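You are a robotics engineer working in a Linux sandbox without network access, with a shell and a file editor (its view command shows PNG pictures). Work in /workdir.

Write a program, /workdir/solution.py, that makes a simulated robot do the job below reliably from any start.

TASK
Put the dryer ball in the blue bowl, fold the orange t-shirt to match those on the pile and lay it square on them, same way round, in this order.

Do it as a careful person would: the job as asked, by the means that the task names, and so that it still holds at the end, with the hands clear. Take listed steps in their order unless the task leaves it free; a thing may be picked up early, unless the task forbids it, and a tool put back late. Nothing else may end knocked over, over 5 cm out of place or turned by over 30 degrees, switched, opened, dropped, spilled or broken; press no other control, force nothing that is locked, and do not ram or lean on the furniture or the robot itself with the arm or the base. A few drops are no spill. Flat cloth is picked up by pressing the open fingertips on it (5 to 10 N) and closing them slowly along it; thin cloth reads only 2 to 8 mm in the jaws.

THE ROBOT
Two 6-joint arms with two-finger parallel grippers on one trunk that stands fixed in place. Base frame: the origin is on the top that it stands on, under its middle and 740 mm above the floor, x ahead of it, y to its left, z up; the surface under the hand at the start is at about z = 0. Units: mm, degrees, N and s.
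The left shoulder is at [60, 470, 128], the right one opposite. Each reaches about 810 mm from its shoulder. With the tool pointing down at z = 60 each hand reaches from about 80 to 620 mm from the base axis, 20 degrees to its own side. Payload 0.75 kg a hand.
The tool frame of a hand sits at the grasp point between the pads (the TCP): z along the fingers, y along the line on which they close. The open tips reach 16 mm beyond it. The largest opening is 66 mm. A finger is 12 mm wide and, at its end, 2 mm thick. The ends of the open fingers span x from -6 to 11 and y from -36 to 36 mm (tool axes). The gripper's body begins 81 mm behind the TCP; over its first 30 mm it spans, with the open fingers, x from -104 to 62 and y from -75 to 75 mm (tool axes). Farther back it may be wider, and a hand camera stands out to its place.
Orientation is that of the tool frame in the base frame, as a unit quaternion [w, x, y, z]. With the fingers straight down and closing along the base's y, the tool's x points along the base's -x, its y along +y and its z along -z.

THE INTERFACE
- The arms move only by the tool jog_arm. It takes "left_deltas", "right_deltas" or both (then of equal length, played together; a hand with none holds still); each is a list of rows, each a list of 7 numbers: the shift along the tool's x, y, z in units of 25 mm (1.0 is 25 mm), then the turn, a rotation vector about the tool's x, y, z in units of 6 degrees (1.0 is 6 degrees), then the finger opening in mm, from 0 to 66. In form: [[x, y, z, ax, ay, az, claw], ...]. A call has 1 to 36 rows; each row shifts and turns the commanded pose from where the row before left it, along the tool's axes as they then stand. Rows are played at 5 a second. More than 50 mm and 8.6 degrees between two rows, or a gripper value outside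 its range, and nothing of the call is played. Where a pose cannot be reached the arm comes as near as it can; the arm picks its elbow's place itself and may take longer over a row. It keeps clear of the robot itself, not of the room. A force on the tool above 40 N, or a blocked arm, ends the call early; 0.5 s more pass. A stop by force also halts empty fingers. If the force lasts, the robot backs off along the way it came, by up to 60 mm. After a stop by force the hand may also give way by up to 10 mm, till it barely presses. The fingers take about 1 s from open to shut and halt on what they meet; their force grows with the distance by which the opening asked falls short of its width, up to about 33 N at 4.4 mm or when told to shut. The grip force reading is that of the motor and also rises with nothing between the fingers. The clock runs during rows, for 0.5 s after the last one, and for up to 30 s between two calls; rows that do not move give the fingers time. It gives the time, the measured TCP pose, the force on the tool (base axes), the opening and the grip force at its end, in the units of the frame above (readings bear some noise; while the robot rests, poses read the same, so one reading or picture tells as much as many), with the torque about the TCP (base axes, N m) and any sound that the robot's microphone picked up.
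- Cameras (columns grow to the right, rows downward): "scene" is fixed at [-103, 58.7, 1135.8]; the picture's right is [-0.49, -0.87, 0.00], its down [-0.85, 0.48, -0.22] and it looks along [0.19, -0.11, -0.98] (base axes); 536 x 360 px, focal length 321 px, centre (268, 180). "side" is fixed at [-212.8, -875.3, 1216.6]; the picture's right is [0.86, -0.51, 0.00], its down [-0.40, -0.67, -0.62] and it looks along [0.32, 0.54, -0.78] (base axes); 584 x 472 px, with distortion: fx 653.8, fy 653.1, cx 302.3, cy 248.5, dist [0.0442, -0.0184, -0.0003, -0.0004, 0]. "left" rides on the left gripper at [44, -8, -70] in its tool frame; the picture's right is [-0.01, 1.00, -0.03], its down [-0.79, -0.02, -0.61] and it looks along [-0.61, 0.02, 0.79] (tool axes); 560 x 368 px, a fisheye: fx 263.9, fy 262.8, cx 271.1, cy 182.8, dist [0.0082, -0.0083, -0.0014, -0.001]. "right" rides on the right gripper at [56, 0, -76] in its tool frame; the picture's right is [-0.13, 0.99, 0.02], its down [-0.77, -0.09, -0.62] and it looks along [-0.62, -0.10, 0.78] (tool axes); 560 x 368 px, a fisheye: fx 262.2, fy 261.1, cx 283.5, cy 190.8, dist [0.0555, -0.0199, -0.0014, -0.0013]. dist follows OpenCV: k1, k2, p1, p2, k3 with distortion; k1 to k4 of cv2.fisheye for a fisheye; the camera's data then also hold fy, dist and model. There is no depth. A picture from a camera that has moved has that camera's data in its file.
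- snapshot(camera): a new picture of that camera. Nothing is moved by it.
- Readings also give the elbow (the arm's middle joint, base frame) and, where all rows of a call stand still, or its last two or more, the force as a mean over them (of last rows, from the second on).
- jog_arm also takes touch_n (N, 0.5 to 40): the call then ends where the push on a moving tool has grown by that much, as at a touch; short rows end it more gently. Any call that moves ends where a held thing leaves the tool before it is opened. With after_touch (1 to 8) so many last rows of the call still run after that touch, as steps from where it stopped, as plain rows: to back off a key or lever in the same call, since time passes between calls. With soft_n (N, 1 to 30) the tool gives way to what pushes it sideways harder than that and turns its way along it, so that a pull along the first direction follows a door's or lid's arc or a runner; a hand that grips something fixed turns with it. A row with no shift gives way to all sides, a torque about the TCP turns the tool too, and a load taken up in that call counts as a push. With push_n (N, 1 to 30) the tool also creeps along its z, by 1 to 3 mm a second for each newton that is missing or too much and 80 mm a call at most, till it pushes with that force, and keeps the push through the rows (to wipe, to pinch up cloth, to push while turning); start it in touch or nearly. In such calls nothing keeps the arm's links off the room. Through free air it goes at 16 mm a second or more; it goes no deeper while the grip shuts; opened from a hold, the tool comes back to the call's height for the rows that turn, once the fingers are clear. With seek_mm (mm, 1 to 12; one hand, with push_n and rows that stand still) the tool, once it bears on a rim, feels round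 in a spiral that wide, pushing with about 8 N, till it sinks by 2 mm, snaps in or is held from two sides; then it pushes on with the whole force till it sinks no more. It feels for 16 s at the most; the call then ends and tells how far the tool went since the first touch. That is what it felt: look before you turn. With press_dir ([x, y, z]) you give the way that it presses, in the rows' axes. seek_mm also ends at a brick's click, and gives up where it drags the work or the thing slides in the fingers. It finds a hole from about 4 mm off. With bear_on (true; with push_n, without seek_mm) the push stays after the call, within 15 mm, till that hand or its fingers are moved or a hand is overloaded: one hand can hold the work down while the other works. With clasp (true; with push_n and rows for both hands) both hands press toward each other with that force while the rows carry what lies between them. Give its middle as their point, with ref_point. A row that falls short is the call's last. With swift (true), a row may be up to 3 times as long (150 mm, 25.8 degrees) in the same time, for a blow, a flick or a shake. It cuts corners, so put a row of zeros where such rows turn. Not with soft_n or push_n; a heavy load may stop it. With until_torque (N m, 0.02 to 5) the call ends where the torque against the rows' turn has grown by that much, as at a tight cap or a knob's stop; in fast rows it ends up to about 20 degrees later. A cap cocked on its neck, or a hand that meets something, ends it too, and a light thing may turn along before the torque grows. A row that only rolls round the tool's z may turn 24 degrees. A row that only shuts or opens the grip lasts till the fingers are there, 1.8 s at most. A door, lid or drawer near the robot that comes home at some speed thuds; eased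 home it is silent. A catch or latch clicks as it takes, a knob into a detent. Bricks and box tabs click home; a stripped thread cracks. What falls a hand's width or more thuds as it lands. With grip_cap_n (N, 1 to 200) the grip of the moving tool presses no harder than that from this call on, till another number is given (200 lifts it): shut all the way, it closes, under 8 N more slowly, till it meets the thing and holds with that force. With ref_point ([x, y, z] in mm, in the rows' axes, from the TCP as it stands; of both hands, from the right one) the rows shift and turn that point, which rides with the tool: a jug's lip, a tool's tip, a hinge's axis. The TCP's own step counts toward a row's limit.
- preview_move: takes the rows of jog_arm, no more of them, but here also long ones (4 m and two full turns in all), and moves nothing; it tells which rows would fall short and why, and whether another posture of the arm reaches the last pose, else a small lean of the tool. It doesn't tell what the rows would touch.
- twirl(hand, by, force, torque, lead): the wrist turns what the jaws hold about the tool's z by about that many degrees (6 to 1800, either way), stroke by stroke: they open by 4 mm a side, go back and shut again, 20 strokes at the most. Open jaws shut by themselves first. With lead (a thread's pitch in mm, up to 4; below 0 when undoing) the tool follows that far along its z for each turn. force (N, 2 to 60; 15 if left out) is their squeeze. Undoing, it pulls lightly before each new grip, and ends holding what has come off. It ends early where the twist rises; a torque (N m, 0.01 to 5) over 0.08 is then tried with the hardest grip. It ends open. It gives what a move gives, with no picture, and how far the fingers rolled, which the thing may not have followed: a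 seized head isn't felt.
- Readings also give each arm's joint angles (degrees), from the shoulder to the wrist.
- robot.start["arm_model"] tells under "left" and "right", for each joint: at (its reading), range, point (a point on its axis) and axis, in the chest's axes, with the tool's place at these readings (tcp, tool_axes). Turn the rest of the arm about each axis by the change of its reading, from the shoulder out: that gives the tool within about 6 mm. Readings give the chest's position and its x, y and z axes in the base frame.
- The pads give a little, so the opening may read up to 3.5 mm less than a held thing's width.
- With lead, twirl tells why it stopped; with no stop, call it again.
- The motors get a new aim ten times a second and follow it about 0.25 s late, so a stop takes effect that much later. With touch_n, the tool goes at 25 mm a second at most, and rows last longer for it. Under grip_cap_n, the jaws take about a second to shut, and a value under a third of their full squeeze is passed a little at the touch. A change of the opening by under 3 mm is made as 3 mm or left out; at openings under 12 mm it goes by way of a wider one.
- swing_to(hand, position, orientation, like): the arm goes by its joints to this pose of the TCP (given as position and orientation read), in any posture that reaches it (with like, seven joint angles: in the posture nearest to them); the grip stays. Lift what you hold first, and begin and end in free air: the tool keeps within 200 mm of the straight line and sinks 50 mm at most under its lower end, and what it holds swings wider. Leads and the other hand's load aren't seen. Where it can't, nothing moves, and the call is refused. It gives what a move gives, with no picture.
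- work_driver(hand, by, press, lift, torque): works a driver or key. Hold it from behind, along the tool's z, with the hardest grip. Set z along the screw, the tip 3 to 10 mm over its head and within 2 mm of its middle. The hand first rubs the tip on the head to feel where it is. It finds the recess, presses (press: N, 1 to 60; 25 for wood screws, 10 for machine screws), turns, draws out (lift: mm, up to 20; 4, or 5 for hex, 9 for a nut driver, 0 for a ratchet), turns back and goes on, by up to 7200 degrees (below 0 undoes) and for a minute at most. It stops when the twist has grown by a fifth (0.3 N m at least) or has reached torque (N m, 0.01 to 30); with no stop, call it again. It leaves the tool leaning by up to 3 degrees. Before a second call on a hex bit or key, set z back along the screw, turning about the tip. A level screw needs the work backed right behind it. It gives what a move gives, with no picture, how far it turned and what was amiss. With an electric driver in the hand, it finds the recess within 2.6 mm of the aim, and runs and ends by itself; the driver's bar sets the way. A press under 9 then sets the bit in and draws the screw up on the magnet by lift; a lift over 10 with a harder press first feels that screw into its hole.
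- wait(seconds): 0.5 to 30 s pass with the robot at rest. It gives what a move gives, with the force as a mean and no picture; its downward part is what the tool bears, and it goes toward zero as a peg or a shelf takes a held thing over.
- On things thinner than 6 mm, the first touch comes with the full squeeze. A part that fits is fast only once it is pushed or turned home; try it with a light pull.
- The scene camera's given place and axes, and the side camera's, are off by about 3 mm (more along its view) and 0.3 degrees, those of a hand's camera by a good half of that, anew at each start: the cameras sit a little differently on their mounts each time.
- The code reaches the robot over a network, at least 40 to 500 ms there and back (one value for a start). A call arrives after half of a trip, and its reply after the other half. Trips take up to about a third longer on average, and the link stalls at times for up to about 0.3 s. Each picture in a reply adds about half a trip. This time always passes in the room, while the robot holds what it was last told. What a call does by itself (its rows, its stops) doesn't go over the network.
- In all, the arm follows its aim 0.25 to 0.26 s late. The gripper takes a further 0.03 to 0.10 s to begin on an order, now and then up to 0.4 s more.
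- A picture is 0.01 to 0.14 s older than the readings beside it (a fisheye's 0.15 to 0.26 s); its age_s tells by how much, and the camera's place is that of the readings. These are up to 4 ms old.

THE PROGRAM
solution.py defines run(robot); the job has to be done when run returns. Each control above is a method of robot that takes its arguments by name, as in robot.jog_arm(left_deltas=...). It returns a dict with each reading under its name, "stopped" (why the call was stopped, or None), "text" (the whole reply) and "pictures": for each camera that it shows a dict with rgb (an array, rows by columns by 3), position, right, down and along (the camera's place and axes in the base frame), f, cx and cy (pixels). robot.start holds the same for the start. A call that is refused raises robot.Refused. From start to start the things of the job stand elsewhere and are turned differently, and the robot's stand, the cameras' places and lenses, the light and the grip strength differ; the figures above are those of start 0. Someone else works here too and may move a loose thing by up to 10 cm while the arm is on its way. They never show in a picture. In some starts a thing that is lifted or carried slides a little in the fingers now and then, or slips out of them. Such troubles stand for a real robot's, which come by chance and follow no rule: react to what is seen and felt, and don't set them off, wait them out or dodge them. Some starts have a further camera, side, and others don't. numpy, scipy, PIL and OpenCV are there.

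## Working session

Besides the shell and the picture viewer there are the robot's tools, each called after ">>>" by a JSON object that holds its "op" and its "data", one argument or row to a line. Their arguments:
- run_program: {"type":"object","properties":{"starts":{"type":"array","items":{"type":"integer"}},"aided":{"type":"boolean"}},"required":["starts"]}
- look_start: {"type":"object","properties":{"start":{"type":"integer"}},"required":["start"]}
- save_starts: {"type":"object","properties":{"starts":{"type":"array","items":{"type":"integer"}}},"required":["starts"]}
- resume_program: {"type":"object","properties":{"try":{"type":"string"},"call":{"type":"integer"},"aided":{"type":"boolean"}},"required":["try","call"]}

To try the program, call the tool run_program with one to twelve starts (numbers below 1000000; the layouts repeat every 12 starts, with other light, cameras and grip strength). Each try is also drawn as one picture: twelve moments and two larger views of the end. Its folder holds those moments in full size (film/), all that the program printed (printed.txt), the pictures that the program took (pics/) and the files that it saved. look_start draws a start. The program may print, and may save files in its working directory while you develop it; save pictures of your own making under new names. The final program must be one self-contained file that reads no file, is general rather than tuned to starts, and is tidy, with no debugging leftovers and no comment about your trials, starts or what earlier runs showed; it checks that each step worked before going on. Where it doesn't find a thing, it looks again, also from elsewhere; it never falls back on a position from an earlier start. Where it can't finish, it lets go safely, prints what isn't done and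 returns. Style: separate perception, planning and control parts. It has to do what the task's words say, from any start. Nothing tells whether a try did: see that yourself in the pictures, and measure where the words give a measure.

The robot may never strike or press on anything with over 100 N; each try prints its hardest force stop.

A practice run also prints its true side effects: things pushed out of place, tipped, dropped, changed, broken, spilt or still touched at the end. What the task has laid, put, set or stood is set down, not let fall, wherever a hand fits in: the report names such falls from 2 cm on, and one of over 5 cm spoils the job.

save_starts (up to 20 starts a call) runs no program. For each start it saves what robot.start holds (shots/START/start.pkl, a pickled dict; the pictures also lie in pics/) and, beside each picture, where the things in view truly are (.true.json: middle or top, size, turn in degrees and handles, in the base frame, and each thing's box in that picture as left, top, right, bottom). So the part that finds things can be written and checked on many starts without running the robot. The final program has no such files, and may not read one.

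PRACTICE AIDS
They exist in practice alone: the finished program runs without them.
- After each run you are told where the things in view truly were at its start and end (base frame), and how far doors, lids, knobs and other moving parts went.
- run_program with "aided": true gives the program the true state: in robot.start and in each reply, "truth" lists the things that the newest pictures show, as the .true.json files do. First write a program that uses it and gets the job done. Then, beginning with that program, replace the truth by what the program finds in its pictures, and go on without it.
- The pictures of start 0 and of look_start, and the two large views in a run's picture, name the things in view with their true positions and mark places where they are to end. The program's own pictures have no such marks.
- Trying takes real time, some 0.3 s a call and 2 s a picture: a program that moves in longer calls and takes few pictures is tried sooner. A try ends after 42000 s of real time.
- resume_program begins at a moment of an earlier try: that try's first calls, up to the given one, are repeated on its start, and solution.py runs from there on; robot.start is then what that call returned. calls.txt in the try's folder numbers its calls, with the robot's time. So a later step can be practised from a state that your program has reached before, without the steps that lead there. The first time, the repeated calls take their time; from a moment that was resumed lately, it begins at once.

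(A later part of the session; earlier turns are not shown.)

```bash
cd /workdir && cat src/3_planning.py
```

```text
# ======================================================================================
# Planning
# ======================================================================================

WIDE_OPEN = 66.0
TRAVEL_HEIGHT = 110.0
SLIDE_RADIUS = 300.0
HEM_LINE = TRUNK_RADIUS + 27
HEM_INSET = 20.0
V = dict(t1=0, t2=2, t3=20, level=335, ws=160, wh=154, rise=1.15, depth=25, short=35, extra=12, ease=0)

Waypoint = namedtuple("Waypoint", "tip turn opening speed", defaults=(None, None, None, 220.0))
# For each hand, the waypoints on which its fingers close along a surface, and those that follow.
Handling = namedtuple("Handling", "grips paths")

# Half of a spread t-shirt's outline, from the middle of its hem to the middle of its neck.
SHIRT_SHAPE = np.array([(0, 0), (0, 168), (70, 168), (265, 160), (268, 195), (352, 225), (405, 140), (420, 60),
                        (408, 0)], float)
# Outer points of the gripper's body, in tool axes from the fingertips.
GRIPPER_BODY = np.array([(-104, 0, -97), (-50, 0, -97), (0, 75, -97), (0, -75, -97), (62, 0, -97)], float)


def nearest_hand(point):
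    return min(HANDS, key=lambda hand: reach(hand, point))


def yaw_closing_along(hand, point, direction, roll=0.0):
    """Of the two yaws that close the fingers along a bearing, the one nearer to a wrist roll."""
    wanted = reach_bearing(hand, point) + roll
    return wanted + wrapped(direction - 90 - wanted, 180)


def clears_trunk(hand, tip, turn, opening):
    """Whether fingertips, gripper and forearm keep clear of the trunk, which thins upward."""
    fingertips = tip + turn.apply([(0, side * opening / 2, 0) for side in (1, -1)])
    forearm = np.linspace(*Posture(hand, tip, turn).pivots[2:4], 12)
    return all(np.linalg.norm(points[:, :2], axis=1).min() > least for points, least in (
        (fingertips, TRUNK_RADIUS + 20), (tip + turn.apply(GRIPPER_BODY), TRUNK_RADIUS), (forearm, 40)))


def standing_turn(hand, spot, closing, least_lean=0, opening=36.0):
    """A turn with both fingertips on the table, closing as nearly along a bearing as reach allows."""
    def awkwardness(option):
        side, skew, lean = option
        return abs(skew) + 0.7 * lean + 0.03 * abs(wrapped(closing + side - reach_bearing(hand, spot)))

    sides = [side for side in (90, -90) if not least_lean or heading(closing + side)[1] * SIDE[hand] < 0]
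    tip = at_height(spot, 0)
    beyond = tip + at_height(12 * heading(reach_bearing(hand, spot)), 0)
    for side, skew, lean in sorted(product(sides, range(-60, 61, 5), range(least_lean, 43, 2)),
                                   key=awkwardness):
        turn = tool(closing + side + skew, lean, closing + side + skew)
        if Posture(hand, beyond, turn).feasible() and clears_trunk(hand, tip, turn, opening):
            return turn
    raise Setback(f"the {hand} hand cannot stand at {np.round(spot[:2])}")


def share_out(things, places):
    """Give one of two things to each hand, so that the arms do not cross."""
    def effort(hands):
        return sum(reach(hand, place) ** 2 for hand, place in zip(hands, places))
    return dict(zip(min((HANDS, HANDS[::-1]), key=effort), things))


def parked(hand):
    tip = SHOULDER[hand] + [280, 30 * SIDE[hand], 70]
    return Waypoint(tip, tool(reach_bearing(hand, tip)))


def viewpoint(hand, point):
    """A high pose from which the hand's camera looks down on a point, clear of the fingers."""
    yaw = 90 * round((reach_bearing(hand, point) + 120 * SIDE[hand]) / 90)
    turn = tool(yaw, 20, yaw + 180)
    for height in range(470, 290, -20):
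        tip = at_height(point + 18 * heading(yaw), height) + turn.apply([-50.0, 0.0, 88.0])
        if Posture(hand, tip, turn).stretch < 580:
            break
    return Waypoint(tip, turn, WIDE_OPEN)


def route(hand, start, goal, height=TRAVEL_HEIGHT):
    """Up, across and down again; in front of the trunk, and without winding the wrist up."""
    first, last = (at_height(end.tip, max(end.tip[2], height)) for end in (start, goal))
    middle = (first + last) / 2
    if first[1] * last[1] < 0:
        middle[0] = max(middle[0], 170)
    roll = np.mean([wrapped(yaw_of(end.turn) - reach_bearing(hand, end.tip)) for end in (start, goal)])
    return [Waypoint(first, speed=goal.speed),
            Waypoint(middle, tool(reach_bearing(hand, middle) + roll), goal.opening, goal.speed),
            goal._replace(tip=last), goal._replace(speed=min(goal.speed, 170))]


class Room:
    """The free room on the table."""

    def __init__(self, edge, bowl, pile):
        self.edge, self.bowl, self.pile = edge, bowl, pile
        self.things = [bowl, Box(pile.frame, pile.length + 16, pile.width + 16),
                       Round(np.zeros(2), TRUNK_RADIUS), *ARM_FEET]

    def with_pile(self, pile):
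        return Room(self.edge, self.bowl, pile)

    def clearance(self, points):
        """The distance to the nearest thing that stands on the table; negative inside it."""
        return np.min([thing.distance(points) for thing in self.things], axis=0)

    def overhang(self, points):
        return self.edge.to_local(points)[..., 0]

    def free_spot(self, shirt, *others):
        """A bare spot that both hands reach."""
        free = np.minimum.reduce([self.clearance(GRID), -self.overhang(GRID) - 20, GRID[..., 0] - 60,
                                  CELL * ndimage.distance_transform_edt(~shirt.mask),
                                  *(thing.distance(GRID) for thing in others)])
        stretch = np.maximum(*(reach(hand, GRID) for hand in HANDS))
        merit = np.minimum(free, 65) - 0.02 * stretch - 0.4 * np.maximum(stretch - 570, 0)
        return GRID[np.unravel_index(np.argmax(merit), merit.shape)]

    def lane(self, x):
        """The free stretch across the table, as its lowest and highest y, at a distance ahead."""
        ys = np.arange(-300.0, 301.0, 4.0)
        points = level_points(x + np.arange(-50, 51, 25), ys, 0)[..., :2]
        free = ys[largest(self.clearance(points).min(axis=0) > 10)]
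        return free[0], free[-1]

    def crowding(self, place):
        """How badly a shirt that is spread along a frame is hemmed in."""
        half = np.concatenate([np.linspace(a, b, 5) for a, b in zip(SHIRT_SHAPE[1:], SHIRT_SHAPE[2:])])
        shape = place.to_world(np.concatenate([half, half * [1, -1]]))
        return np.sum(np.maximum(24 - self.clearance(shape), 0) ** 2)

    def folding_place(self):
        """Where the spread shirt fits best: a frame from its hem, by the trunk, to its neck."""
        def cost(place):
            return (self.crowding(place) + 3 * (place.angle - self.edge.angle / 2) ** 2
                    + 0.15 * place.origin[1] ** 2 + 0.3 * max(place.point(290, 0)[1], 0) ** 2)

        return min((Frame((HEM_LINE, y), angle) for y in range(-40, 61, 4) for angle in range(-7, 8)), key=cost)

    def slide_for_room(self):
        """How far the pile has to slide aside, so that the shirt can be spread."""
        def cost(distance):
            room = self.with_pile(slid(self.pile, 0, distance))
            if distance and room.pile.distance(ARM_FEET[0].corners()).min() < 20:
                return np.inf
            return room.crowding(room.folding_place()) + 1500 * (distance > 0) + 3 * distance

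        return min(takewhile(lambda distance: cost(distance) < np.inf, range(0, 161, 20)), key=cost)


def face_grip(spot, turn, opening):
    """Both fingers gather the cloth toward a spot."""
    return [Waypoint(at_height(spot, 0), turn, width) for width in np.linspace(opening, 0, 5)]


def edge_grip(held, outward, span, turn):
    """One finger stays on the cloth; the other comes from beyond its edge and sweeps that up."""
    return [Waypoint(at_height(held[:2] + width / 2 * heading(outward), 0), turn, width)
            for width in np.linspace(min(span, WIDE_OPEN), 0, 5)]


def plough_grip(edge, inward, yaw, opening, thickness):
    """One finger pins several layers down; the other, kept lower, ploughs their edge up to it."""
    least_tilt = np.degrees(np.arcsin(thickness / opening))
    held = edge + (np.sqrt(opening**2 - thickness**2) - 4) * heading(inward)
    grip = []
    for share in np.linspace(0, 1, 9):
        width, tilt = opening * (1 - share), least_tilt + 8 * share**2
        back, up = heading(tilt) * width / 2
        tip = at_height(held + (min(24 * share, 6) - back) * heading(inward), up)
        grip.append(Waypoint(tip, tool(yaw, tilt, inward), width))
    return grip


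def deepened(grip, effort):
    """A grip for another try, in which the finger that comes from beyond the edge is kept lower."""
    sweep = grip[-1].tip - grip[0].tip
    if np.linalg.norm(sweep) < 1:
        return grip
    tilt = swung(min(6 * effort, 14), bearing(sweep))
    return [step._replace(turn=tilt * step.turn) for step in grip]


def side_grips(shirt, frame, opening, thickness):
    """Grips on both sides of the cloth, abreast of a frame that points away from its nearer end."""
    along, across = frame.to_local(shirt.outline.points).T
    grips = {}
    for hand in HANDS:
        side = SIDE[hand] * np.sign(frame.across[1])
        edge = frame.to_world((0, side * (side * across[np.abs(along) < 8]).max()))
        grips[hand] = plough_grip(edge, frame.angle - 90 * side, frame.angle + 180, opening, thickness)
    return grips


def taut(grips, frame, pull):
    """How far to the left of a frame each hand must be to pull the cloth between the grips taut."""
    return {hand: frame.to_local(grip[-1].tip)[1] + pull * SIDE[hand] for hand, grip in grips.items()}


def rolled(hand, ahead, roll, lean):
    """A hand that points inward from its side of a bearing, rolled over about its fingers."""
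    return tool(ahead - roll * SIDE[hand], lean, ahead - 90 * SIDE[hand])


def fullest_roll(hand, tip, ahead, lean):
    """How far the wrist lets such a hand roll over."""
    return max((roll for roll in range(90, 161, 5)
                if 0 < SIDE[hand] * Posture(hand, tip, rolled(hand, ahead, roll, lean)).roll < 164), default=90)


def stretching(shirt, room):
    """Hold a heap up by its sleeves, then draw it on to the table toward the robot."""
    cuffs = find_sleeves(shirt.outline)
    centre = np.mean([cuff.origin for cuff in cuffs], axis=0)
    low, high = room.lane(150)
    middle = np.clip((max(low, room.lane(340)[0]) + min(high, room.lane(340)[1])) / 2, -60, 60)
    grips, paths = {}, {}
    for hand, cuff in share_out(cuffs, [cuff.origin for cuff in cuffs]).items():
        spot = cuff.to_world((-28, 0))
        yaw = yaw_closing_along(hand, spot, cuff.angle + 90, -50)
        grips[hand] = face_grip(spot, tool(yaw), 50.0)
        wide = middle + 215 * SIDE[hand]
        end = np.clip(wide, low + 25, high - 25)
        turn = tool(yaw + np.clip(wrapped(-90 - yaw), -35, 35), 20, -70 * SIDE[hand])
        paths[hand] = [Waypoint(at_height(centre + 1.2 * (spot - centre), 150))]
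        paths[hand] += [Waypoint(np.array(tip, float), turn) for tip in (
            (330, wide, 340), (440, wide, 320), (380, wide, 180), (230, (wide + end) / 2, 105),
            (160, end, 65), (150, end, 15))]
    return Handling(grips, paths)


def spreading(shirt, body, room):
    """Lift the shirt by its hem, let it down beyond the table's edge and draw it in over that."""
    hem, place, grips, paths = body.frame, room.folding_place(), {}, {}
    for hand in HANDS:
        side = SIDE[hand] * np.sign(hem.across[1])
        corner = Frame(find_corner(shirt, hem, side * hem.across - hem.along).origin, hem.angle)
        held, outward = corner.point(14, -13 * side), hem.angle + 145 * side
        grips[hand] = edge_grip(held, outward, shirt.extent(held, outward) + 8, tool(outward + 90 * side, 10, outward + 90 * side))
    half = np.linalg.norm(grips["left"][-1].tip - grips["right"][-1].tip) / 2 + V['t1']
    brink = -room.overhang(place.origin)
    for hand, grip in grips.items():
        inward = place.angle - 90 * SIDE[hand]
        paths[hand] = [Waypoint(grip[-1].tip + at_height(60 * hem.along, 200))]
        paths[hand] += [Waypoint(place.point(along, half * SIDE[hand], z), swung(lean, place.angle) * tool(inward, 18, inward))
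                        for along, z, lean in ((brink - 90, 470, 0), (brink + 30, 455, 0), (brink + 30, 250, 0),
                                               (brink - 40, 95, 10), (80, 55, 20), (13, 30, 20), (5, 11, 20))]
    return Handling(grips, paths)


def setting_down(holds, room):
    """Lay cloth that the hands are left with down the length of the folding place."""
    if max(hold.tip[2] for hold in holds.values()) < 50:
        return {hand: [hold] for hand, hold in holds.items()}
    place = room.folding_place()
    middle = np.mean([hold.tip for hold in holds.values()], axis=0)
    height = max(middle[2], 300)
    return {hand: [Waypoint(at_height(hold.tip, height))]
            + [Waypoint(place.point(along, 0, z) + at_height(hold.tip - middle, 0))
               for along, z in ((380, height), (300, 120), (150, 20))]
            for hand, hold in holds.items()}


def arch(start, end, rise, first_turn, last_turn):
    """The path on which an edge of cloth is turned over."""
    spin = (last_turn * first_turn.inv()).as_rotvec()
    path = []
    for angle in range(30, 181, 30):
        cos, sin = heading(angle)
        tip = start + (end - start) * (1 - cos) / 2 + rise * np.linalg.norm(end - start) / 2 * sin * UP
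        turn = Rotation.from_rotvec(np.clip((angle - 30) / 130, 0, 1) * spin) * first_turn
        path.append(Waypoint(tip, turn, speed=130))
    return path


def sleeve_fold(shirt, body, hand, room):
    """Lay a hand's sleeve over the back, and with it the upper part of that side."""
    frame, side = body.frame, SIDE[hand]
    spots = GRID[CELL * ndimage.distance_transform_edt(shirt.mask) >= 22]
    along, out = (frame.to_local(spots) * [1, side]).T
    skews, merits = (0, 15, 30, 45), []
    for skew in skews:
        outward = heading(frame.angle + side * (90 - skew))
        fits = (room.overhang(spots + 34 * outward) < -16) & np.all(
            [room.clearance(spots + distance * outward) > 19 for distance in (0, 28, 53)], axis=0)
        merits.append(np.where(fits, out - ((along - V['level']) / 12) ** 2 - 0.3 * skew, -np.inf))
    row, best = np.unravel_index(np.argmax(merits), np.shape(merits))
    held, skew = at_height(spots[best], 4), side * skews[row]
    outward = frame.angle + 90 * side
    doubled = np.interp(out[best] + shirt.extent(held, outward) - body.width / 2, (35, 65), (1, 0))
    end = frame.point(along[best], side * (V['ws'] + 6 - V['extra'] * doubled - out[best]), 22)
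    grip = deepened(edge_grip(held, outward - skew, 36, tool(frame.angle - skew)), doubled)
    log('sleeve', hand, int(along[best]), int(out[best]), skew, round(doubled, 1))
    last_turn = swung(25, outward) * tool(frame.angle + skew)
    return Handling({hand: grip}, {hand: arch(held, end, 0.85, grip[0].turn, last_turn)})


def corner_fold(shirt, body, hand):
    """Lay over the corner of the hem that a folded sleeve has left outside."""
    frame, side = body.frame, SIDE[hand]
    corner = find_corner(shirt, frame, side * frame.across - 0.35 * frame.along)
    held, outward = corner.point(-26, 0), corner.angle - 22 * side
    grip = edge_grip(held, outward, shirt.extent(held, outward) + 13, tool(outward - 90 * side))
    end = frame.point(18, side * (V['wh'] + 18 - body.width / 2), 17)
    for back in range(0, 70, 5):
        turn = tool(frame.angle - 22 * side, 35, frame.angle + side * (90 + back))
        if clears_trunk(hand, end - [12, 0, 0], turn, 24):
            break
    log('corner', corner, back)
    return Handling({hand: grip}, {hand: arch(held + 4 * UP, end, V['rise'], grip[0].turn, turn)})


def drawing_in(shirt, strip):
    """Lift the strip's hem so high that its collar comes in from beyond the table's edge."""
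    frame, grips = strip.frame, {}
    along, across = frame.to_local(shirt.outline.points).T
    for hand, side in SIDE.items():
        out = (side * across[np.abs(along + strip.length / 2 - 30) < 10]).max() - 21
        held = frame.point(along[np.abs(side * across - out) < 7].min() + V['depth'], side * out)
        for skew in range(20, 91, 10):
            outward, yaw = frame.angle + side * (180 - skew), frame.angle + side * (90 - skew)
            grips[hand] = edge_grip(held, outward, shirt.extent(held, outward) + 8, tool(yaw, 14, yaw + 180))
            if clears_trunk(hand, *grips[hand][0][:3]):
                break
        log('skew', skew)
    return Handling(grips, {hand: [Waypoint(grip[-1].tip + at_height(15 * frame.along, 205), speed=130)]
                            for hand, grip in grips.items()})


def half_fold(grips, collar):
    """Lay the lifted hem over to just short of a frame at the collar's end."""
    paths = {}
    for hand, across in taut(grips, collar, V['t2']).items():
        upright = tool(collar.angle + 80 * SIDE[hand], 14, collar.angle - 90 * SIDE[hand])
        paths[hand] = [Waypoint(collar.point(-V['depth'] - V['short'] - back, across, z),
                                swung(lean, collar.angle + 180) * upright, speed=120)
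                       for back, z, lean in ((185, 172, 5), (92, 155, 20), (25, 104, 35), (0, 30, 40))]
    return paths


def lifting(shirt, parcel, hang):
    """Lift the parcel, which lies face down, near its collar end till it stands on its fold."""
    held = parcel.frame.moved(hang - parcel.length / 2)
    grips = side_grips(shirt, held.moved(0, turn=180), 38, 9)
    return Handling(grips, {
        hand: [Waypoint(held.point(-back * hang, across, up * hang), rolled(hand, held.angle, roll, lean), speed=140)
               for back, up, roll, lean in ((0.2, 0.55, 45, 45), (0.7, 1, 85, 55))]
        for hand, across in taut(grips, held, V['t3']).items()})


def laying_on(fold, hand, hang, beyond):
    """The path on which a hanging parcel is laid on the pile, somewhat beyond the place for its fold."""
    end = fold.point(-hang, 0, PILE_TOP + 18)
    lean = np.interp(reach(hand, end), (100, 250), (0, 38))
    roll = fullest_roll(hand, end, fold.angle, lean) - 90
    path = [Waypoint(fold.point(beyond - 90, 0, PILE_TOP + hang + 30),
                     rolled(hand, fold.angle, 90 + 0.8 * roll, 55), speed=100)]
    for back, up in ((0, 1.06), (0.3, 0.76), (0.66, 0.44), (0.88, 0.2), (1, 0.12)):
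        turn = rolled(hand, fold.angle, 90 + max(back, 0.8) * roll, 55 + back * (lean - 55))
        path.append(Waypoint(fold.point(beyond - back * hang, 0, PILE_TOP + 4 + up * hang), turn, speed=110))
    return path


def stacking(holds, parcel, hang, pile, beyond):
    """Carry the lifted parcel over to the pile and lay it down face up."""
    fold, paths = pile.frame.moved(parcel.length / 2), {}
    half = np.linalg.norm(holds["left"].tip - holds["right"].tip) / 2
    for hand, hold in holds.items():
        paths[hand] = [hold._replace(tip=at_height(hold.tip, PILE_TOP + hang + 30)),
                       *laying_on(fold.moved(0, half * SIDE[hand]), hand, hang, beyond)]
    return paths


def squaring(holds, shirt, parcel, pile, beyond):
    """Draw each side of the laid parcel back by as much as its fold is seen to stand out."""
    excess = np.array([shirt.extent(pile.frame.point(60, 50 * SIDE[hand]), pile.frame.angle)
                       for hand in HANDS]) + 60 - parcel.length / 2
    log('excess', excess, beyond)
    if np.abs(excess - beyond).max() > 35:
        excess = np.full(2, beyond)
    pulls = excess.mean() + np.clip(1.3 * (excess - excess.mean()), -10, 10)
    return {hand: [Waypoint(at_height(holds[hand].tip[:2] - max(pull, 0) * pile.frame.along, PILE_TOP + 18), speed=50)]
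            for hand, pull in zip(HANDS, pulls)}


def slid(pile, first, last):
    """The pile after it has slid from one distance to another along its track.

    The track leads straight to the left of the pile's own place, and in a curve to its right.
    """
    def on_track(distance):
        arm = Frame((-SLIDE_RADIUS, 0), np.degrees(min(distance, 0) / SLIDE_RADIUS))
        return Frame(arm.point(SLIDE_RADIUS, max(distance, 0)), arm.angle)

    start, end = on_track(first), on_track(last)
    return pile._replace(frame=Frame(pile.frame.to_world(start.to_local(end.origin)),
                                     pile.frame.angle + end.angle - start.angle))


def reach_beyond(pile, parcel, hang, reaches):
    """How far beyond its place on the pile the right hand can take the parcel."""
    fold = pile.frame.moved(parcel.length / 2, -60)
    return next((beyond for beyond in range(40, -1, -2)
                 if all(reaches(step.tip + [4, 4, 0], step.turn)
                        for step in laying_on(fold, "right", hang, beyond)[:3])), -1)


def slide_for_reach(pile, distance, parcel, hang, reaches):
    """Where on its track the right hand reaches the pile, with room left beside the parcel."""
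    grip = parcel.frame.point(hang - parcel.length / 2, parcel.width / 2)
    for goal in np.arange(distance, -181, -5):
        moved = slid(pile, distance, goal)
        beyond = reach_beyond(moved, parcel, hang, reaches)
        if beyond >= (24 if goal == distance else 36) or (beyond >= 0 and moved.distance(grip) < 55):
            log('slide', goal, beyond, moved.distance(grip))
            return goal
    raise Setback("the pile is too far from the right hand")


def sliding(pile, first, last):
    """The path on which the left hand's open fingertips slide the pile by its lowest shirt.

    Close to the arm's foot the hand tips outward, and its fingers stand closer to stay level.
    """
    side = np.sign(last - first)
    for tipping in range(1, 40, 2):
        path = []
        for share, gap, z, speed in ((0, 42, 45, 220), (0, 24, 12, 70), *((k / 3, 0, 12, 50) for k in range(4)),
                                     (1, 35, 20, 90)):
            frame = slid(pile, first, first + share * (last - first)).frame
            ahead = frame.angle + 90 * side
            path.append(Waypoint(frame.point(22, -side * (pile.width / 2 + 9 + gap), z),
                                 swung(-tipping, frame.angle) * tool(ahead, 28, ahead),
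                                 min(WIDE_OPEN, 400 / tipping), speed))
        if all(reach("left", Posture("left", step.tip, step.turn).pivots[3]) > 200 for step in path):
            break
    return path
```

```bash
cd /workdir && cat src/4_control.py src/5_task.py
```

```text
# ======================================================================================
# Control
# ======================================================================================

ROWS_PER_SECOND, ROWS_PER_CALL = 5, 36
SHIFT_UNIT, TURN_UNIT = 25.0, 6.0
LONGEST_SHIFT, LONGEST_TURN = 46.0, 8.3


class Slip(Setback):
    """What the fingers held has left them."""


class Arm:
    """What is known of one arm: its last command, its readings and its calibration."""

    def __init__(self, hand, reply):
        self.hand = hand
        self.calibration = Calibration(hand)
        self.read(reply)
        self.adopt_reading()
        self.opening = min(self.width, WIDE_OPEN)

    def read(self, reply):
        w, x, y, z = reply[self.hand + "_orientation"]
        turn = Rotation.from_quat([x, y, z, w])
        self.reading = np.array(reply[self.hand + "_position"]) + turn.apply(TCP_TO_TIP), turn
        self.force = np.array(reply[self.hand + "_ft_force"], float)
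        self.width = float(reply[self.hand + "_grip_width"])

    def adopt_reading(self):
        self.command = self.reading

    @property
    def tip(self):
        return self.calibration.corrected(*self.reading)[0]

    @property
    def goal(self):
        return Waypoint(*self.calibration.corrected(*self.command), self.opening)

    @property
    def holds(self):
        return self.opening < 1 and self.width > 0.7

    @property
    def lag(self):
        """How far sideways the fingertips have come to rest from their command."""
        return np.clip((self.reading[0] - self.command[0])[:2], -6, 6)

    @property
    def stiffness(self):
        """Newtons for each mm by which the fingertips are commanded into the table."""
        return float(np.clip(1.2 * (510 / reach(self.hand, self.tip)) ** 2.5, 0.5, 4.0))

    def command_for(self, tip, turn):
        """The pose to command for a true one, leaned as the reach demands; None if out of reach."""
        outward = reach_bearing(self.hand, tip)
        for lean in sorted(range(-40, 100, 2), key=abs):
            command = self.calibration.corrected(tip, swung(lean, outward) * turn, -1)
            if Posture(self.hand, *command).feasible():
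                return command
        return None

    def rows_needed(self, command, speed, swift):
        shift = np.linalg.norm(command[0] - self.command[0])
        turn = np.degrees((self.command[1].inv() * command[1]).magnitude())
        fewest = max(shift / LONGEST_SHIFT, turn / LONGEST_TURN) / (2 if swift else 1)
        return int(np.ceil(max(shift * ROWS_PER_SECOND / speed, fewest, 1)))

    def rows_to(self, command, opening, count):
        """Rows that lead evenly to a new command, which then counts as given."""
        (tip, turn), first_opening = self.command, self.opening
        stride = (command[0] - tip) / count
        spin = (turn.inv() * command[1]).as_rotvec(degrees=True) / count
        step = Rotation.from_rotvec(spin, degrees=True)
        rows = []
        for width in np.linspace(first_opening, opening, count + 1)[1:]:
            shift = turn.inv().apply(stride) + TCP_TO_TIP - step.apply(TCP_TO_TIP)
            rows.append(np.r_[shift / SHIFT_UNIT, spin / TURN_UNIT, width].tolist())
            turn = turn * step
        self.command, self.opening = command, opening
        return rows


class Rig:
    """The robot's two arms and its cameras."""

    def __init__(self, robot):
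        self.robot = robot
        self.arms = {hand: Arm(hand, robot.start) for hand in HANDS}

    def picture(self, camera, outline=None, z=CLOTH_LEVEL, spread=2.5):
        """A new picture. A hand camera first calibrates its arm on the shirt's outline, if given."""
        picture = Picture(self.robot.snapshot(camera=camera)["pictures"][camera])
        arm = self.arms.get(camera)
        if arm and outline:
            arm.calibration.observe_outline(*arm.reading, picture.position, shirt_edge_rays(picture),
                                            outline, z, spread)
        if arm:
            picture.displace(*arm.calibration.error(*arm.reading))
        return picture

    def travel(self, goals, height=TRAVEL_HEIGHT):
        self.move({hand: route(hand, self.arms[hand].goal, goal, height)
                   for hand, goal in goals.items()})

    def park(self):
        goals = {hand: parked(hand) for hand, arm in self.arms.items()
                 if np.linalg.norm(arm.tip - parked(hand).tip) > 30}
        if goals:
            self.travel(goals)

    def move(self, paths, **options):
        """Lead the hands through their waypoints, in step with each other."""
        rows = {hand: [] for hand in paths}
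        legs = {hand: self._legs(hand, path) for hand, path in paths.items()}
        for index in range(max(map(len, legs.values()))):
            leg = {hand: own[min(index, len(own) - 1)] for hand, own in legs.items()}
            count = max(self.arms[hand].rows_needed(command, speed, options.get("swift"))
                        for hand, (command, _, speed) in leg.items())
            for hand, (command, opening, _) in leg.items():
                rows[hand] += self.arms[hand].rows_to(command, opening, count)
        self._play(rows, options)

    def _legs(self, hand, path):
        arm = self.arms[hand]
        last, legs = arm.goal, []
        for waypoint in path:
            last = Waypoint(*(old if new is None else new for old, new in zip(last, waypoint)))
            command = arm.command_for(last.tip, last.turn)
            if command is None:
                raise Setback(f"the {hand} hand cannot reach {np.round(last.tip)}")
            legs.append((command, last.opening, last.speed))
        return legs

    def _play(self, rows, options):
        for first in range(0, max(map(len, rows.values())), ROWS_PER_CALL):
            part = {hand + "_deltas": own[first:first + ROWS_PER_CALL] for hand, own in rows.items()}
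            reply = self.robot.jog_arm(**part, **options)
            for arm in self.arms.values():
                arm.read(reply)
            if reply["stopped"] or "out of reach" in reply["text"]:
                for hand in rows:
                    self.arms[hand].adopt_reading()
                reason = reply["stopped"] or "out of reach"
                raise (Slip if "left the tool" in reason else Setback)(f"a move was cut short ({reason})")

    def press(self, spots, force):
        """Lower the fingertips to spots on a surface, whose height is roughly known, till they bear."""
        paths = {}
        for hand, spot in spots.items():
            arm = self.arms[hand]
            aim = spot[:2] - arm.lag
            paths[hand] = [Waypoint(at_height(aim, arm.goal.tip[2] - 4), speed=60),
                           Waypoint(at_height(aim, spot[2] + 12), speed=120),
                           Waypoint(at_height(aim, spot[2] - force / arm.stiffness), speed=50)]
        for _ in range(12):
            self.move(paths)
            paths = {}
            for hand in spots:
                arm = self.arms[hand]
                lack = force - arm.force[2]
                if not -7 < lack < 2.5:
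                    deeper = lack / arm.stiffness + 1.5 * (lack > 0)
                    paths[hand] = [Waypoint(arm.goal.tip - deeper * UP)]
            if not paths:
                return
        raise Setback("the fingertips did not come to rest on the surface")

    def feel_table(self, hand, spot, turn):
        """Touch the bare table gently, to learn its height for this arm."""
        arm = self.arms[hand]
        self.travel({hand: Waypoint(at_height(spot, 26), turn, 14.0)})
        idle = arm.force[2]
        lowest = turn.apply(list(product((-6, 6), (-9, 9), [0])))[:, 2].min()
        for z in np.arange(14.0 - lowest, -40.0, -min(4.0, 8 / arm.stiffness)):
            self.move({hand: [Waypoint(at_height(spot, z), speed=50)]})
            if arm.force[2] > idle + 6:
                log('felt', arm.tip[2], -lowest)
                return arm.calibration.observe_height(*arm.reading, -lowest)
        raise Setback("the table was not felt")

    def pinch(self, grips, force):
        """Press the open fingertips on the cloth and close them slowly along it."""
        self.press({hand: grip[0].tip + UP for hand, grip in grips.items()}, force)
        pressed = {hand: self.arms[hand].goal.tip - grip[0].tip for hand, grip in grips.items()}
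        for _ in range(5):
            try:
                return self.move({hand: [step._replace(tip=step.tip + pressed[hand])
                                         for step in grip[1:] + 2 * grip[-1:]
                                         if step.opening <= self.arms[hand].width]
                                  for hand, grip in grips.items()})
            except Slip:
                continue  # A ridge of cloth may pop out while the rest is being gathered.
        raise Setback("the fingers could not be shut on the cloth")

    def let_go(self, hands, opening=24.0):
        """Open the fingers just enough, so that they do not plough the cloth, and draw them off."""
        goals = {hand: self.arms[hand].goal for hand in hands}
        self.move({hand: [Waypoint(opening=opening)] for hand in hands})
        self.move({hand: [Waypoint(goal.tip + 18 * UP - 25 * goal.turn.apply(UP), speed=90)]
                   for hand, goal in goals.items()})


# ======================================================================================
# The job
# ======================================================================================

LOOKOUTS = [(290, 330), (120, 200), (300, 60), (300, -360), (120, -200), (300, -60)]
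BALL_GRIP, FULL_GRIP = 14, 200
BESIDE_BOWL = np.array([85.0, -40.0])


class Job:
    """The steps of the job; each one looks first and checks its result."""

    def __init__(self, robot):
        self.rig = Rig(robot)
        self.arms = self.rig.arms
        self.room = None
        self.pile_shift = 0.0
        self.stacked = False

    def persist(self, step, tries):
        """Try a step till it works. After each setback the hands set down what they hold."""
        for remaining in reversed(range(tries)):
            try:
                return step()
            except Setback as setback:
                log('SETBACK', setback)
                self.free_hands()
                if not remaining:
                    raise

    def free_hands(self):
        holding = [hand for hand, arm in self.arms.items() if arm.holds]
        if holding and self.arms[holding[0]].width > 30:
            self.move_ball_to(holding[0], self.room.free_spot(Shirt([self.rig.picture("scene")])))
        elif holding:
            self.lay(setting_down({hand: self.arms[hand].goal for hand in holding}, self.room))
        self.rig.park()

    # ---- looking ---------------------------------------------------------------------

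    def search(self, finder, name, side, colour=None):
        """Find a thing in the scene picture, else from above with the hands.

        They look where its colour was glimpsed, or else all over the table, one side first.
        """
        self.rig.park()
        picture = self.rig.picture("scene")
        found = finder(picture)
        for lookout in sorted(LOOKOUTS, key=lambda spot: -side * spot[1]):
            if found is not None:
                break
            spot = colour and glimpse(picture, colour, PILE_TOP)
            spot = lookout if spot is None else spot
            hand = nearest_hand(spot)
            self.rig.travel({other: viewpoint(hand, spot) if other == hand else parked(other)
                             for other in HANDS})
            picture = self.rig.picture(hand)
            found = finder(picture)
        self.rig.park()
        if found is None:
            raise Setback(f"{name} was not found")
        log("found", name, found)
        return found

    def locate_pile(self):
        if self.stacked:
            top = box_around(self.look_at_shirt(PILE_TOP + PARCEL_LEVEL).mask, self.room.pile.frame.angle)
            return self.room.pile._replace(frame=top.frame)
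        return self.search(find_pile, "the pile", 1, teal)

    def locate_ball(self, expected=None):
        return self.search(lambda picture: find_ball(picture, expected), "the dryer ball", 1)

    def locate_bowl(self):
        return self.search(find_bowl, "the blue bowl", -1, deep_blue)

    def look_at_shirt(self, z=CLOTH_LEVEL):
        """The shirt in the scene picture, filled in by the hand cameras where it is hidden."""
        self.rig.park()
        pictures = [self.rig.picture("scene")]
        shirt = Shirt(pictures, z)
        for lookout in LOOKOUTS:
            if shirt.area > 8000 and (len(shirt.cut_off) < 40 or len(pictures) > 2):
                self.shirt = shirt
                return shirt
            spot = np.median(shirt.cut_off, axis=0) if len(shirt.cut_off) >= 40 else lookout
            hand = nearest_hand(spot)
            self.rig.travel({hand: viewpoint(hand, np.clip(spot, (170, -400), (330, 400)))})
            pictures.append(self.rig.picture(hand, shirt.outline, z, spread=5.0))
            self.rig.park()
            shirt = Shirt(pictures, z)
        raise Setback("the orange t-shirt was not found")

    def survey(self):
        pile = self.locate_pile()
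        bowl = self.locate_bowl()
        self.room = Room(self.search(find_front_edge, "the table's edge", -1), bowl, pile)

    def get_bearings(self):
        self.survey()
        spot = self.room.free_spot(self.look_at_shirt(), self.locate_ball())
        for hand in HANDS:
            self.rig.feel_table(hand, spot, tool(reach_bearing(hand, spot)))
            self.rig.park()

    # ---- the ball --------------------------------------------------------------------

    def put_ball_in_bowl(self):
        bowl, ball = self.locate_bowl(), self.locate_ball()
        hand, nearest = nearest_hand(bowl.centre), nearest_hand(ball.centre)
        if hand != nearest and reach(hand, ball.centre) > 540:
            spot = self.room.free_spot(self.look_at_shirt())
            self.pick_ball(nearest, ball)
            self.move_ball_to(nearest, spot)
            ball = self.locate_ball(spot)
        self.pick_ball(hand, ball)
        self.carry_ball(hand, bowl.centre + BESIDE_BOWL)
        bowl = find_bowl(self.rig.picture("scene")) or bowl
        self.move_ball_to(hand, bowl.centre)
        if not self.search(ball_in_bowl, "the blue bowl", -1, deep_blue):
            raise Setback("the dryer ball did not end up in the bowl")

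    def pick_ball(self, hand, ball):
        arm = self.arms[hand]
        for _ in range(4):
            yaw = reach_bearing(hand, ball.centre)
            turn = tool(yaw, -np.clip((200 - reach(hand, ball.centre)) / 4, 0, 20), yaw)
            if not clears_trunk(hand, at_height(ball.centre, 0), turn, WIDE_OPEN):
                turn = standing_turn(hand, ball.centre, yaw + 90, opening=WIDE_OPEN)
            self.rig.travel({hand: Waypoint(at_height(ball.centre, 72), turn, WIDE_OPEN)}, 95)
            ball = find_ball(self.rig.picture(hand), ball.centre)
            if ball is None:
                raise Setback("the dryer ball is no longer where it was")
            if np.linalg.norm(ball.centre - arm.tip[:2]) < 20:
                break
        spot = ball.centre - arm.lag
        self.rig.move({hand: [Waypoint(at_height(spot, 62), speed=50),
                              Waypoint(at_height(spot, ball.radius - 16), speed=70)]})
        self.rig.move({hand: [Waypoint(opening=0.0)] * 2}, grip_cap_n=BALL_GRIP)
        if arm.width < 40:
            raise Setback("the fingers missed the dryer ball")

    def carry_ball(self, hand, spot):
        goal = Waypoint(at_height(spot, 70), tool(reach_bearing(hand, spot)), speed=130)
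        self.rig.travel({hand: goal}, 100)
        if self.arms[hand].width < 35:
            raise Setback("the dryer ball slipped out")

    def move_ball_to(self, hand, spot):
        arm = self.arms[hand]
        self.carry_ball(hand, spot)
        self.rig.press({hand: at_height(spot, 13)}, force=8.0)
        if arm.tip[2] > 36:
            raise Setback("the dryer ball met something on its way down")
        self.rig.move({hand: [Waypoint(opening=WIDE_OPEN)] * 2}, grip_cap_n=FULL_GRIP)
        self.rig.move({hand: [Waypoint(arm.goal.tip + 60 * UP, speed=80)]})

    # ---- handling cloth --------------------------------------------------------------

    def take(self, plan, z=CLOTH_LEVEL, spread=2.5):
        """Look at the shirt, plan a handling and pinch the cloth for it, till every hand holds some."""
        for effort in range(5):
            shirt = self.look_at_shirt(min(z, PARCEL_LEVEL))
            handling = plan(shirt)
            grips = {hand: deepened(grip, effort) for hand, grip in handling.grips.items()}
            self.rig.travel({hand: grip[0]._replace(tip=grip[0].tip + (z + 36) * UP)
                             for hand, grip in grips.items()})
            if has_moved(self.rig.picture("scene"), orange, min(z, PARCEL_LEVEL), shirt.mask):
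                log('MOVED')
                continue
            for hand in grips:
                self.rig.picture(hand, shirt.outline, z, spread)
            self.rig.pinch(grips, 9.0 + effort)
            if all(self.arms[hand].holds for hand in grips):
                return handling
            log('MISS')
            self.rig.let_go(grips)
        raise Setback("the fingers did not catch the cloth")

    def carry(self, paths):
        self.rig.move(paths)
        if not all(self.arms[hand].holds for hand in paths):
            raise Slip("the cloth slipped out of the fingers")
        return {hand: path[-1] for hand, path in paths.items()}

    def lay(self, paths):
        self.rig.move(paths)
        self.rig.picture("side")
        self.rig.let_go(paths)

    def handle(self, plan, *sight):
        self.lay(self.take(plan, *sight).paths)

    # ---- folding ---------------------------------------------------------------------

    def spread_shirt(self):
        """Bring the shirt to lie flat and face down, with its hem toward the robot."""
        for _ in range(7):
            shirt = self.look_at_shirt()
            body = fit_body(shirt.outline)
            log('spread?', body, shirt.area, area(shirt.printed), body and shirt.bounds(body.frame))
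            if body is None or body.match < 0.6:
                self.handle(lambda heap: stretching(heap, self.room), 20, 8)
            elif not lies_spread(shirt, body):
                self.handle(lambda cloth: spreading(cloth, fit_body(cloth.outline) or body, self.room))
            else:
                return body
        raise Setback("the t-shirt could not be spread out")

    def fold_side(self, body, hand):
        for _ in range(5):
            shirt = self.look_at_shirt()
            if shirt.half_width(body.frame, 320, SIDE[hand]) > 135:
                self.handle(lambda cloth: sleeve_fold(cloth, body, hand, self.room))
            elif flares(shirt, body, SIDE[hand]):
                self.handle(lambda cloth: corner_fold(cloth, body, hand), 5, 4)
            else:
                return
        raise Setback(f"the t-shirt's {hand} side did not stay folded")

    def fold_in_half(self, body):
        """Lay the hem over toward the collar. Gives the parcel and how far from its fold to hold it."""
        handling = self.take(lambda strip: drawing_in(strip, box_around(strip.mask, body.frame.angle)), 6, 4)
        frame = box_around(self.shirt.mask, body.frame.angle).frame
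        self.carry(handling.paths)
        _, (collar, _) = Shirt([self.rig.picture("scene")]).bounds(frame)
        paths = half_fold(handling.grips, frame.moved(collar))
        self.lay(paths)
        parcel = box_around(self.look_at_shirt(PARCEL_LEVEL).mask, frame.angle)
        hem = np.mean([path[-1].tip for path in paths.values()], axis=0)
        hang = min(parcel.frame.to_local(hem)[0] + parcel.length / 2, parcel.length - 42)
        log('parcel', parcel, 'hang', hang, 'collar', frame.point(collar, 0))
        if not (190 < parcel.length < 270 and 150 < parcel.width < 215):
            raise Setback("the folded t-shirt does not have the size of those on the pile")
        return parcel, hang

    # ---- the pile --------------------------------------------------------------------

    def slide_pile(self, goal):
        pile = self.room.pile
        first, *rest = sliding(pile, self.pile_shift, goal)
        self.rig.travel({"left": first}, 130)
        self.rig.feel_table("left", first.tip, first.turn)
        self.rig.move({"left": [first, *rest]})
        self.rig.travel({"left": parked("left")}, 140)
        self.room = self.room.with_pile(self.locate_pile())
        self.pile_shift += pile.frame.to_local(self.room.pile.frame.origin)[1]
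        log('shift', self.pile_shift, goal)

    def make_room(self):
        self.survey()
        distance = self.room.slide_for_room()
        if distance:
            self.slide_pile(self.pile_shift + distance)

    def bring_pile_in_reach(self, parcel, hang):
        self.room = self.room.with_pile(self.locate_pile())
        reaches = self.arms["right"].command_for
        for _ in range(4):
            goal = slide_for_reach(self.room.pile, self.pile_shift, parcel, hang, reaches)
            if goal == self.pile_shift:
                return reach_beyond(self.room.pile, parcel, hang, reaches)
            self.slide_pile(goal)
        raise Setback("the pile could not be brought within reach")

    def put_pile_back(self):
        for _ in range(3):
            if abs(self.pile_shift) < 18:
                return
            self.slide_pile(0)
        raise Setback("the pile did not slide back")

    def lift_parcel(self, parcel, hang):
        """Lift the parcel with all its layers; if the lower half stays behind, lay it back and try anew."""
        for inset in (0, 8, 16):
            handling = self.take(lambda cloth: lifting(cloth, box_around(cloth.mask, parcel.frame.angle),
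                                                       hang - inset), PARCEL_LEVEL, 4)
            holds = self.carry(handling.paths)
            _, (end, _) = Shirt([self.rig.picture("scene")], PARCEL_LEVEL).bounds(parcel.frame)
            log('lifted', parcel.length / 2 - end)
            if end < parcel.length / 2 - 12:
                return holds, hang - inset
            self.lay({hand: [path[0], handling.grips[hand][-1]._replace(tip=handling.grips[hand][-1].tip + 14 * UP, speed=100)]
                      for hand, path in handling.paths.items()})
        raise Setback("the folded t-shirt could not be lifted whole")

    def stack(self, parcel, hang):
        beyond = self.persist(lambda: self.bring_pile_in_reach(parcel, hang), 3)
        holds, hang = self.lift_parcel(parcel, hang)
        pile = self.room.pile
        holds = self.carry(stacking(holds, parcel, hang, pile, beyond))
        laid = Shirt([self.rig.picture("scene")], PILE_TOP + PARCEL_LEVEL)
        self.rig.move(squaring(holds, laid, parcel, pile, beyond))
        if V['ease']:
            self.rig.picture("scene")
            with suppress(Slip):
                self.rig.move({hand: [Waypoint()] * 4 for hand in HANDS}, grip_cap_n=V['ease'])
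        self.lay({hand: [Waypoint()] for hand in HANDS})
        self.stacked = True

    def fold_and_stack(self):
        self.make_room()
        body = self.spread_shirt()
        for hand in HANDS:
            self.fold_side(body, hand)
        self.stack(*self.fold_in_half(body))
```

```bash
cd /workdir && cat src/x_debug.py exp.py mk
```

```text
# ---------------- development only
import os,time,pickle,builtins,traceback
np.set_printoptions(suppress=True,precision=1,linewidth=200)
def log(*a):
    with open('log.txt','a') as f: builtins.print(*a,file=f)
START=int(os.getcwd().split('start')[-1].split('_')[0]) if 'start' in os.getcwd() else 0
class Spy:
    def __init__(s,robot):
        s.r=robot; s.start=robot.start; s.Refused=robot.Refused; s.n=0; s.t0=time.time(); s.rig=None; s.truth=[]; s.ball=(0,0,0)
    def __getattr__(s,name):
        def call(**k):
            r=getattr(s.r,name)(**k); s.n+=1
            if name=='snapshot':
                s.truth=r.get('truth',[])
                for t in s.truth:
                    if t['name'].startswith('orange') and k['camera']=='scene': log('   truth',s.n,np.int_(t['own_corners']).tolist(),'neck',t['neck'],'open',t['lies_open'],'top',t['top_z'],'box',np.int_(t['corners'])[:,:2].tolist())
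                    if t['name']=='dryer ball' and np.linalg.norm(np.subtract(t['centre'],s.ball))>1: s.ball=t['centre']; log('   true ball',t['centre'])
            elif 'time_s' in r and s.rig:
                who='/'.join([f.name for f in traceback.extract_stack()[:-1] if f.name not in('move','_play','travel')][-2:])
                out=[]
                for h,a in s.rig.arms.items():
                    if h+'_deltas' in k or name!='jog_arm':
                        a.read(r); lean=np.degrees(np.arccos(-a.reading[1].as_matrix()[2,2]))
                        out.append(f"{h[0]}{np.int_(a.tip.round())} e{np.int_((a.reading[0]-a.command[0]).round())} F{np.int_(a.force.round())} w{a.width} L{lean:.0f}")
                log(' '.join(f"[{s.n} {r['time_s']:.0f}s/{time.time()-s.t0:.0f}] {who} {' | '.join(out)}".split()))
                extra=[l for l in r['text'].split('\n') if l and not l.startswith(('time_s','left_','right_','chest','left joints','right joints','stops so'))]
                if extra: log('   !!',extra)
            if s.rig:
                os.makedirs('st',exist_ok=True)
                pickle.dump({h:(a.command,a.opening,a.calibration.offsets,a.calibration.information,a.reading) for h,a in s.rig.arms.items()},open(f'st/{s.n}.pkl','wb'))
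            return r
        return call
def resume(robot,tr,n):
    spy=Spy(robot); spy.n=n
    if 'left_position' not in spy.start: spy.start=spy.wait(seconds=0.5)
    rig=Rig(spy); spy.rig=rig
    for h,v in pickle.load(open(f'/workdir/runs/{tr}/st/{n}.pkl','rb')).items():
        a=rig.arms[h]; a.command,a.opening,a.calibration.offsets,a.calibration.information=v[:4]
    job=Job(spy); job.rig=rig; job.arms=rig.arms; return job
RUN=int(os.path.basename(os.getcwd())[:3]) if os.path.basename(os.getcwd())[:3].isdigit() else 0

Frame.__repr__=lambda f:f'F({f.origin},{f.angle:.1f})'
def spied(robot):
    spy=Spy(robot); job=Job(spy); spy.rig=job.rig; return job
def run(robot):
    try: go(robot)
    except Exception as e: log('FAIL',traceback.format_exc()); print('FAIL',repr(e)[:90])
def prof(name,sh,F,levels):
    log('PROF',name,*[f"{sh.extent(F.point(a,0),F.angle+90):.0f}+{sh.extent(F.point(a,0),F.angle-90):.0f}" for a in levels])
def go(robot):
    j=spied(robot); rig=j.rig; k=START%12
    V.update(short=(28,40)[k%2],ease=(0,2)[k//2%2]); log(V)
    j.persist(j.get_bearings,2); j.persist(j.put_ball_in_bowl,5)
    j.make_room(); b=j.spread_shirt()
    for h in HANDS: j.fold_side(b,h)
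    prof('strip',j.shirt,b.frame,(25,110,200,280,340))
    parcel,hang=j.fold_in_half(b); prof(f'parcel L{parcel.length:.0f} h{hang:.0f}',j.shirt,parcel.frame,(-85,-20,55))
    j.stack(parcel,hang); pile=j.room.pile; rig.park(); rig.picture('side'); rig.picture('scene')
    rig.travel({'left':viewpoint('left',pile.frame.origin)}); rig.picture('left'); sh=j.look_at_shirt(78)
    f=box_around(sh.mask,pile.frame.angle); lo,hi=sh.bounds(pile.frame)
    prof(f'final L{f.length:.0f} W{f.width:.0f} a{f.frame.angle-pile.frame.angle:.0f} {np.int_(lo)}{np.int_(hi)}',sh,pile.frame,(-10,-65))
    j.put_pile_back()
#!/bin/sh
cd /workdir; cat src/[1-5]_*.py src/x_debug.py exp.py > solution.py; python tools/lint.py solution.py; date
```

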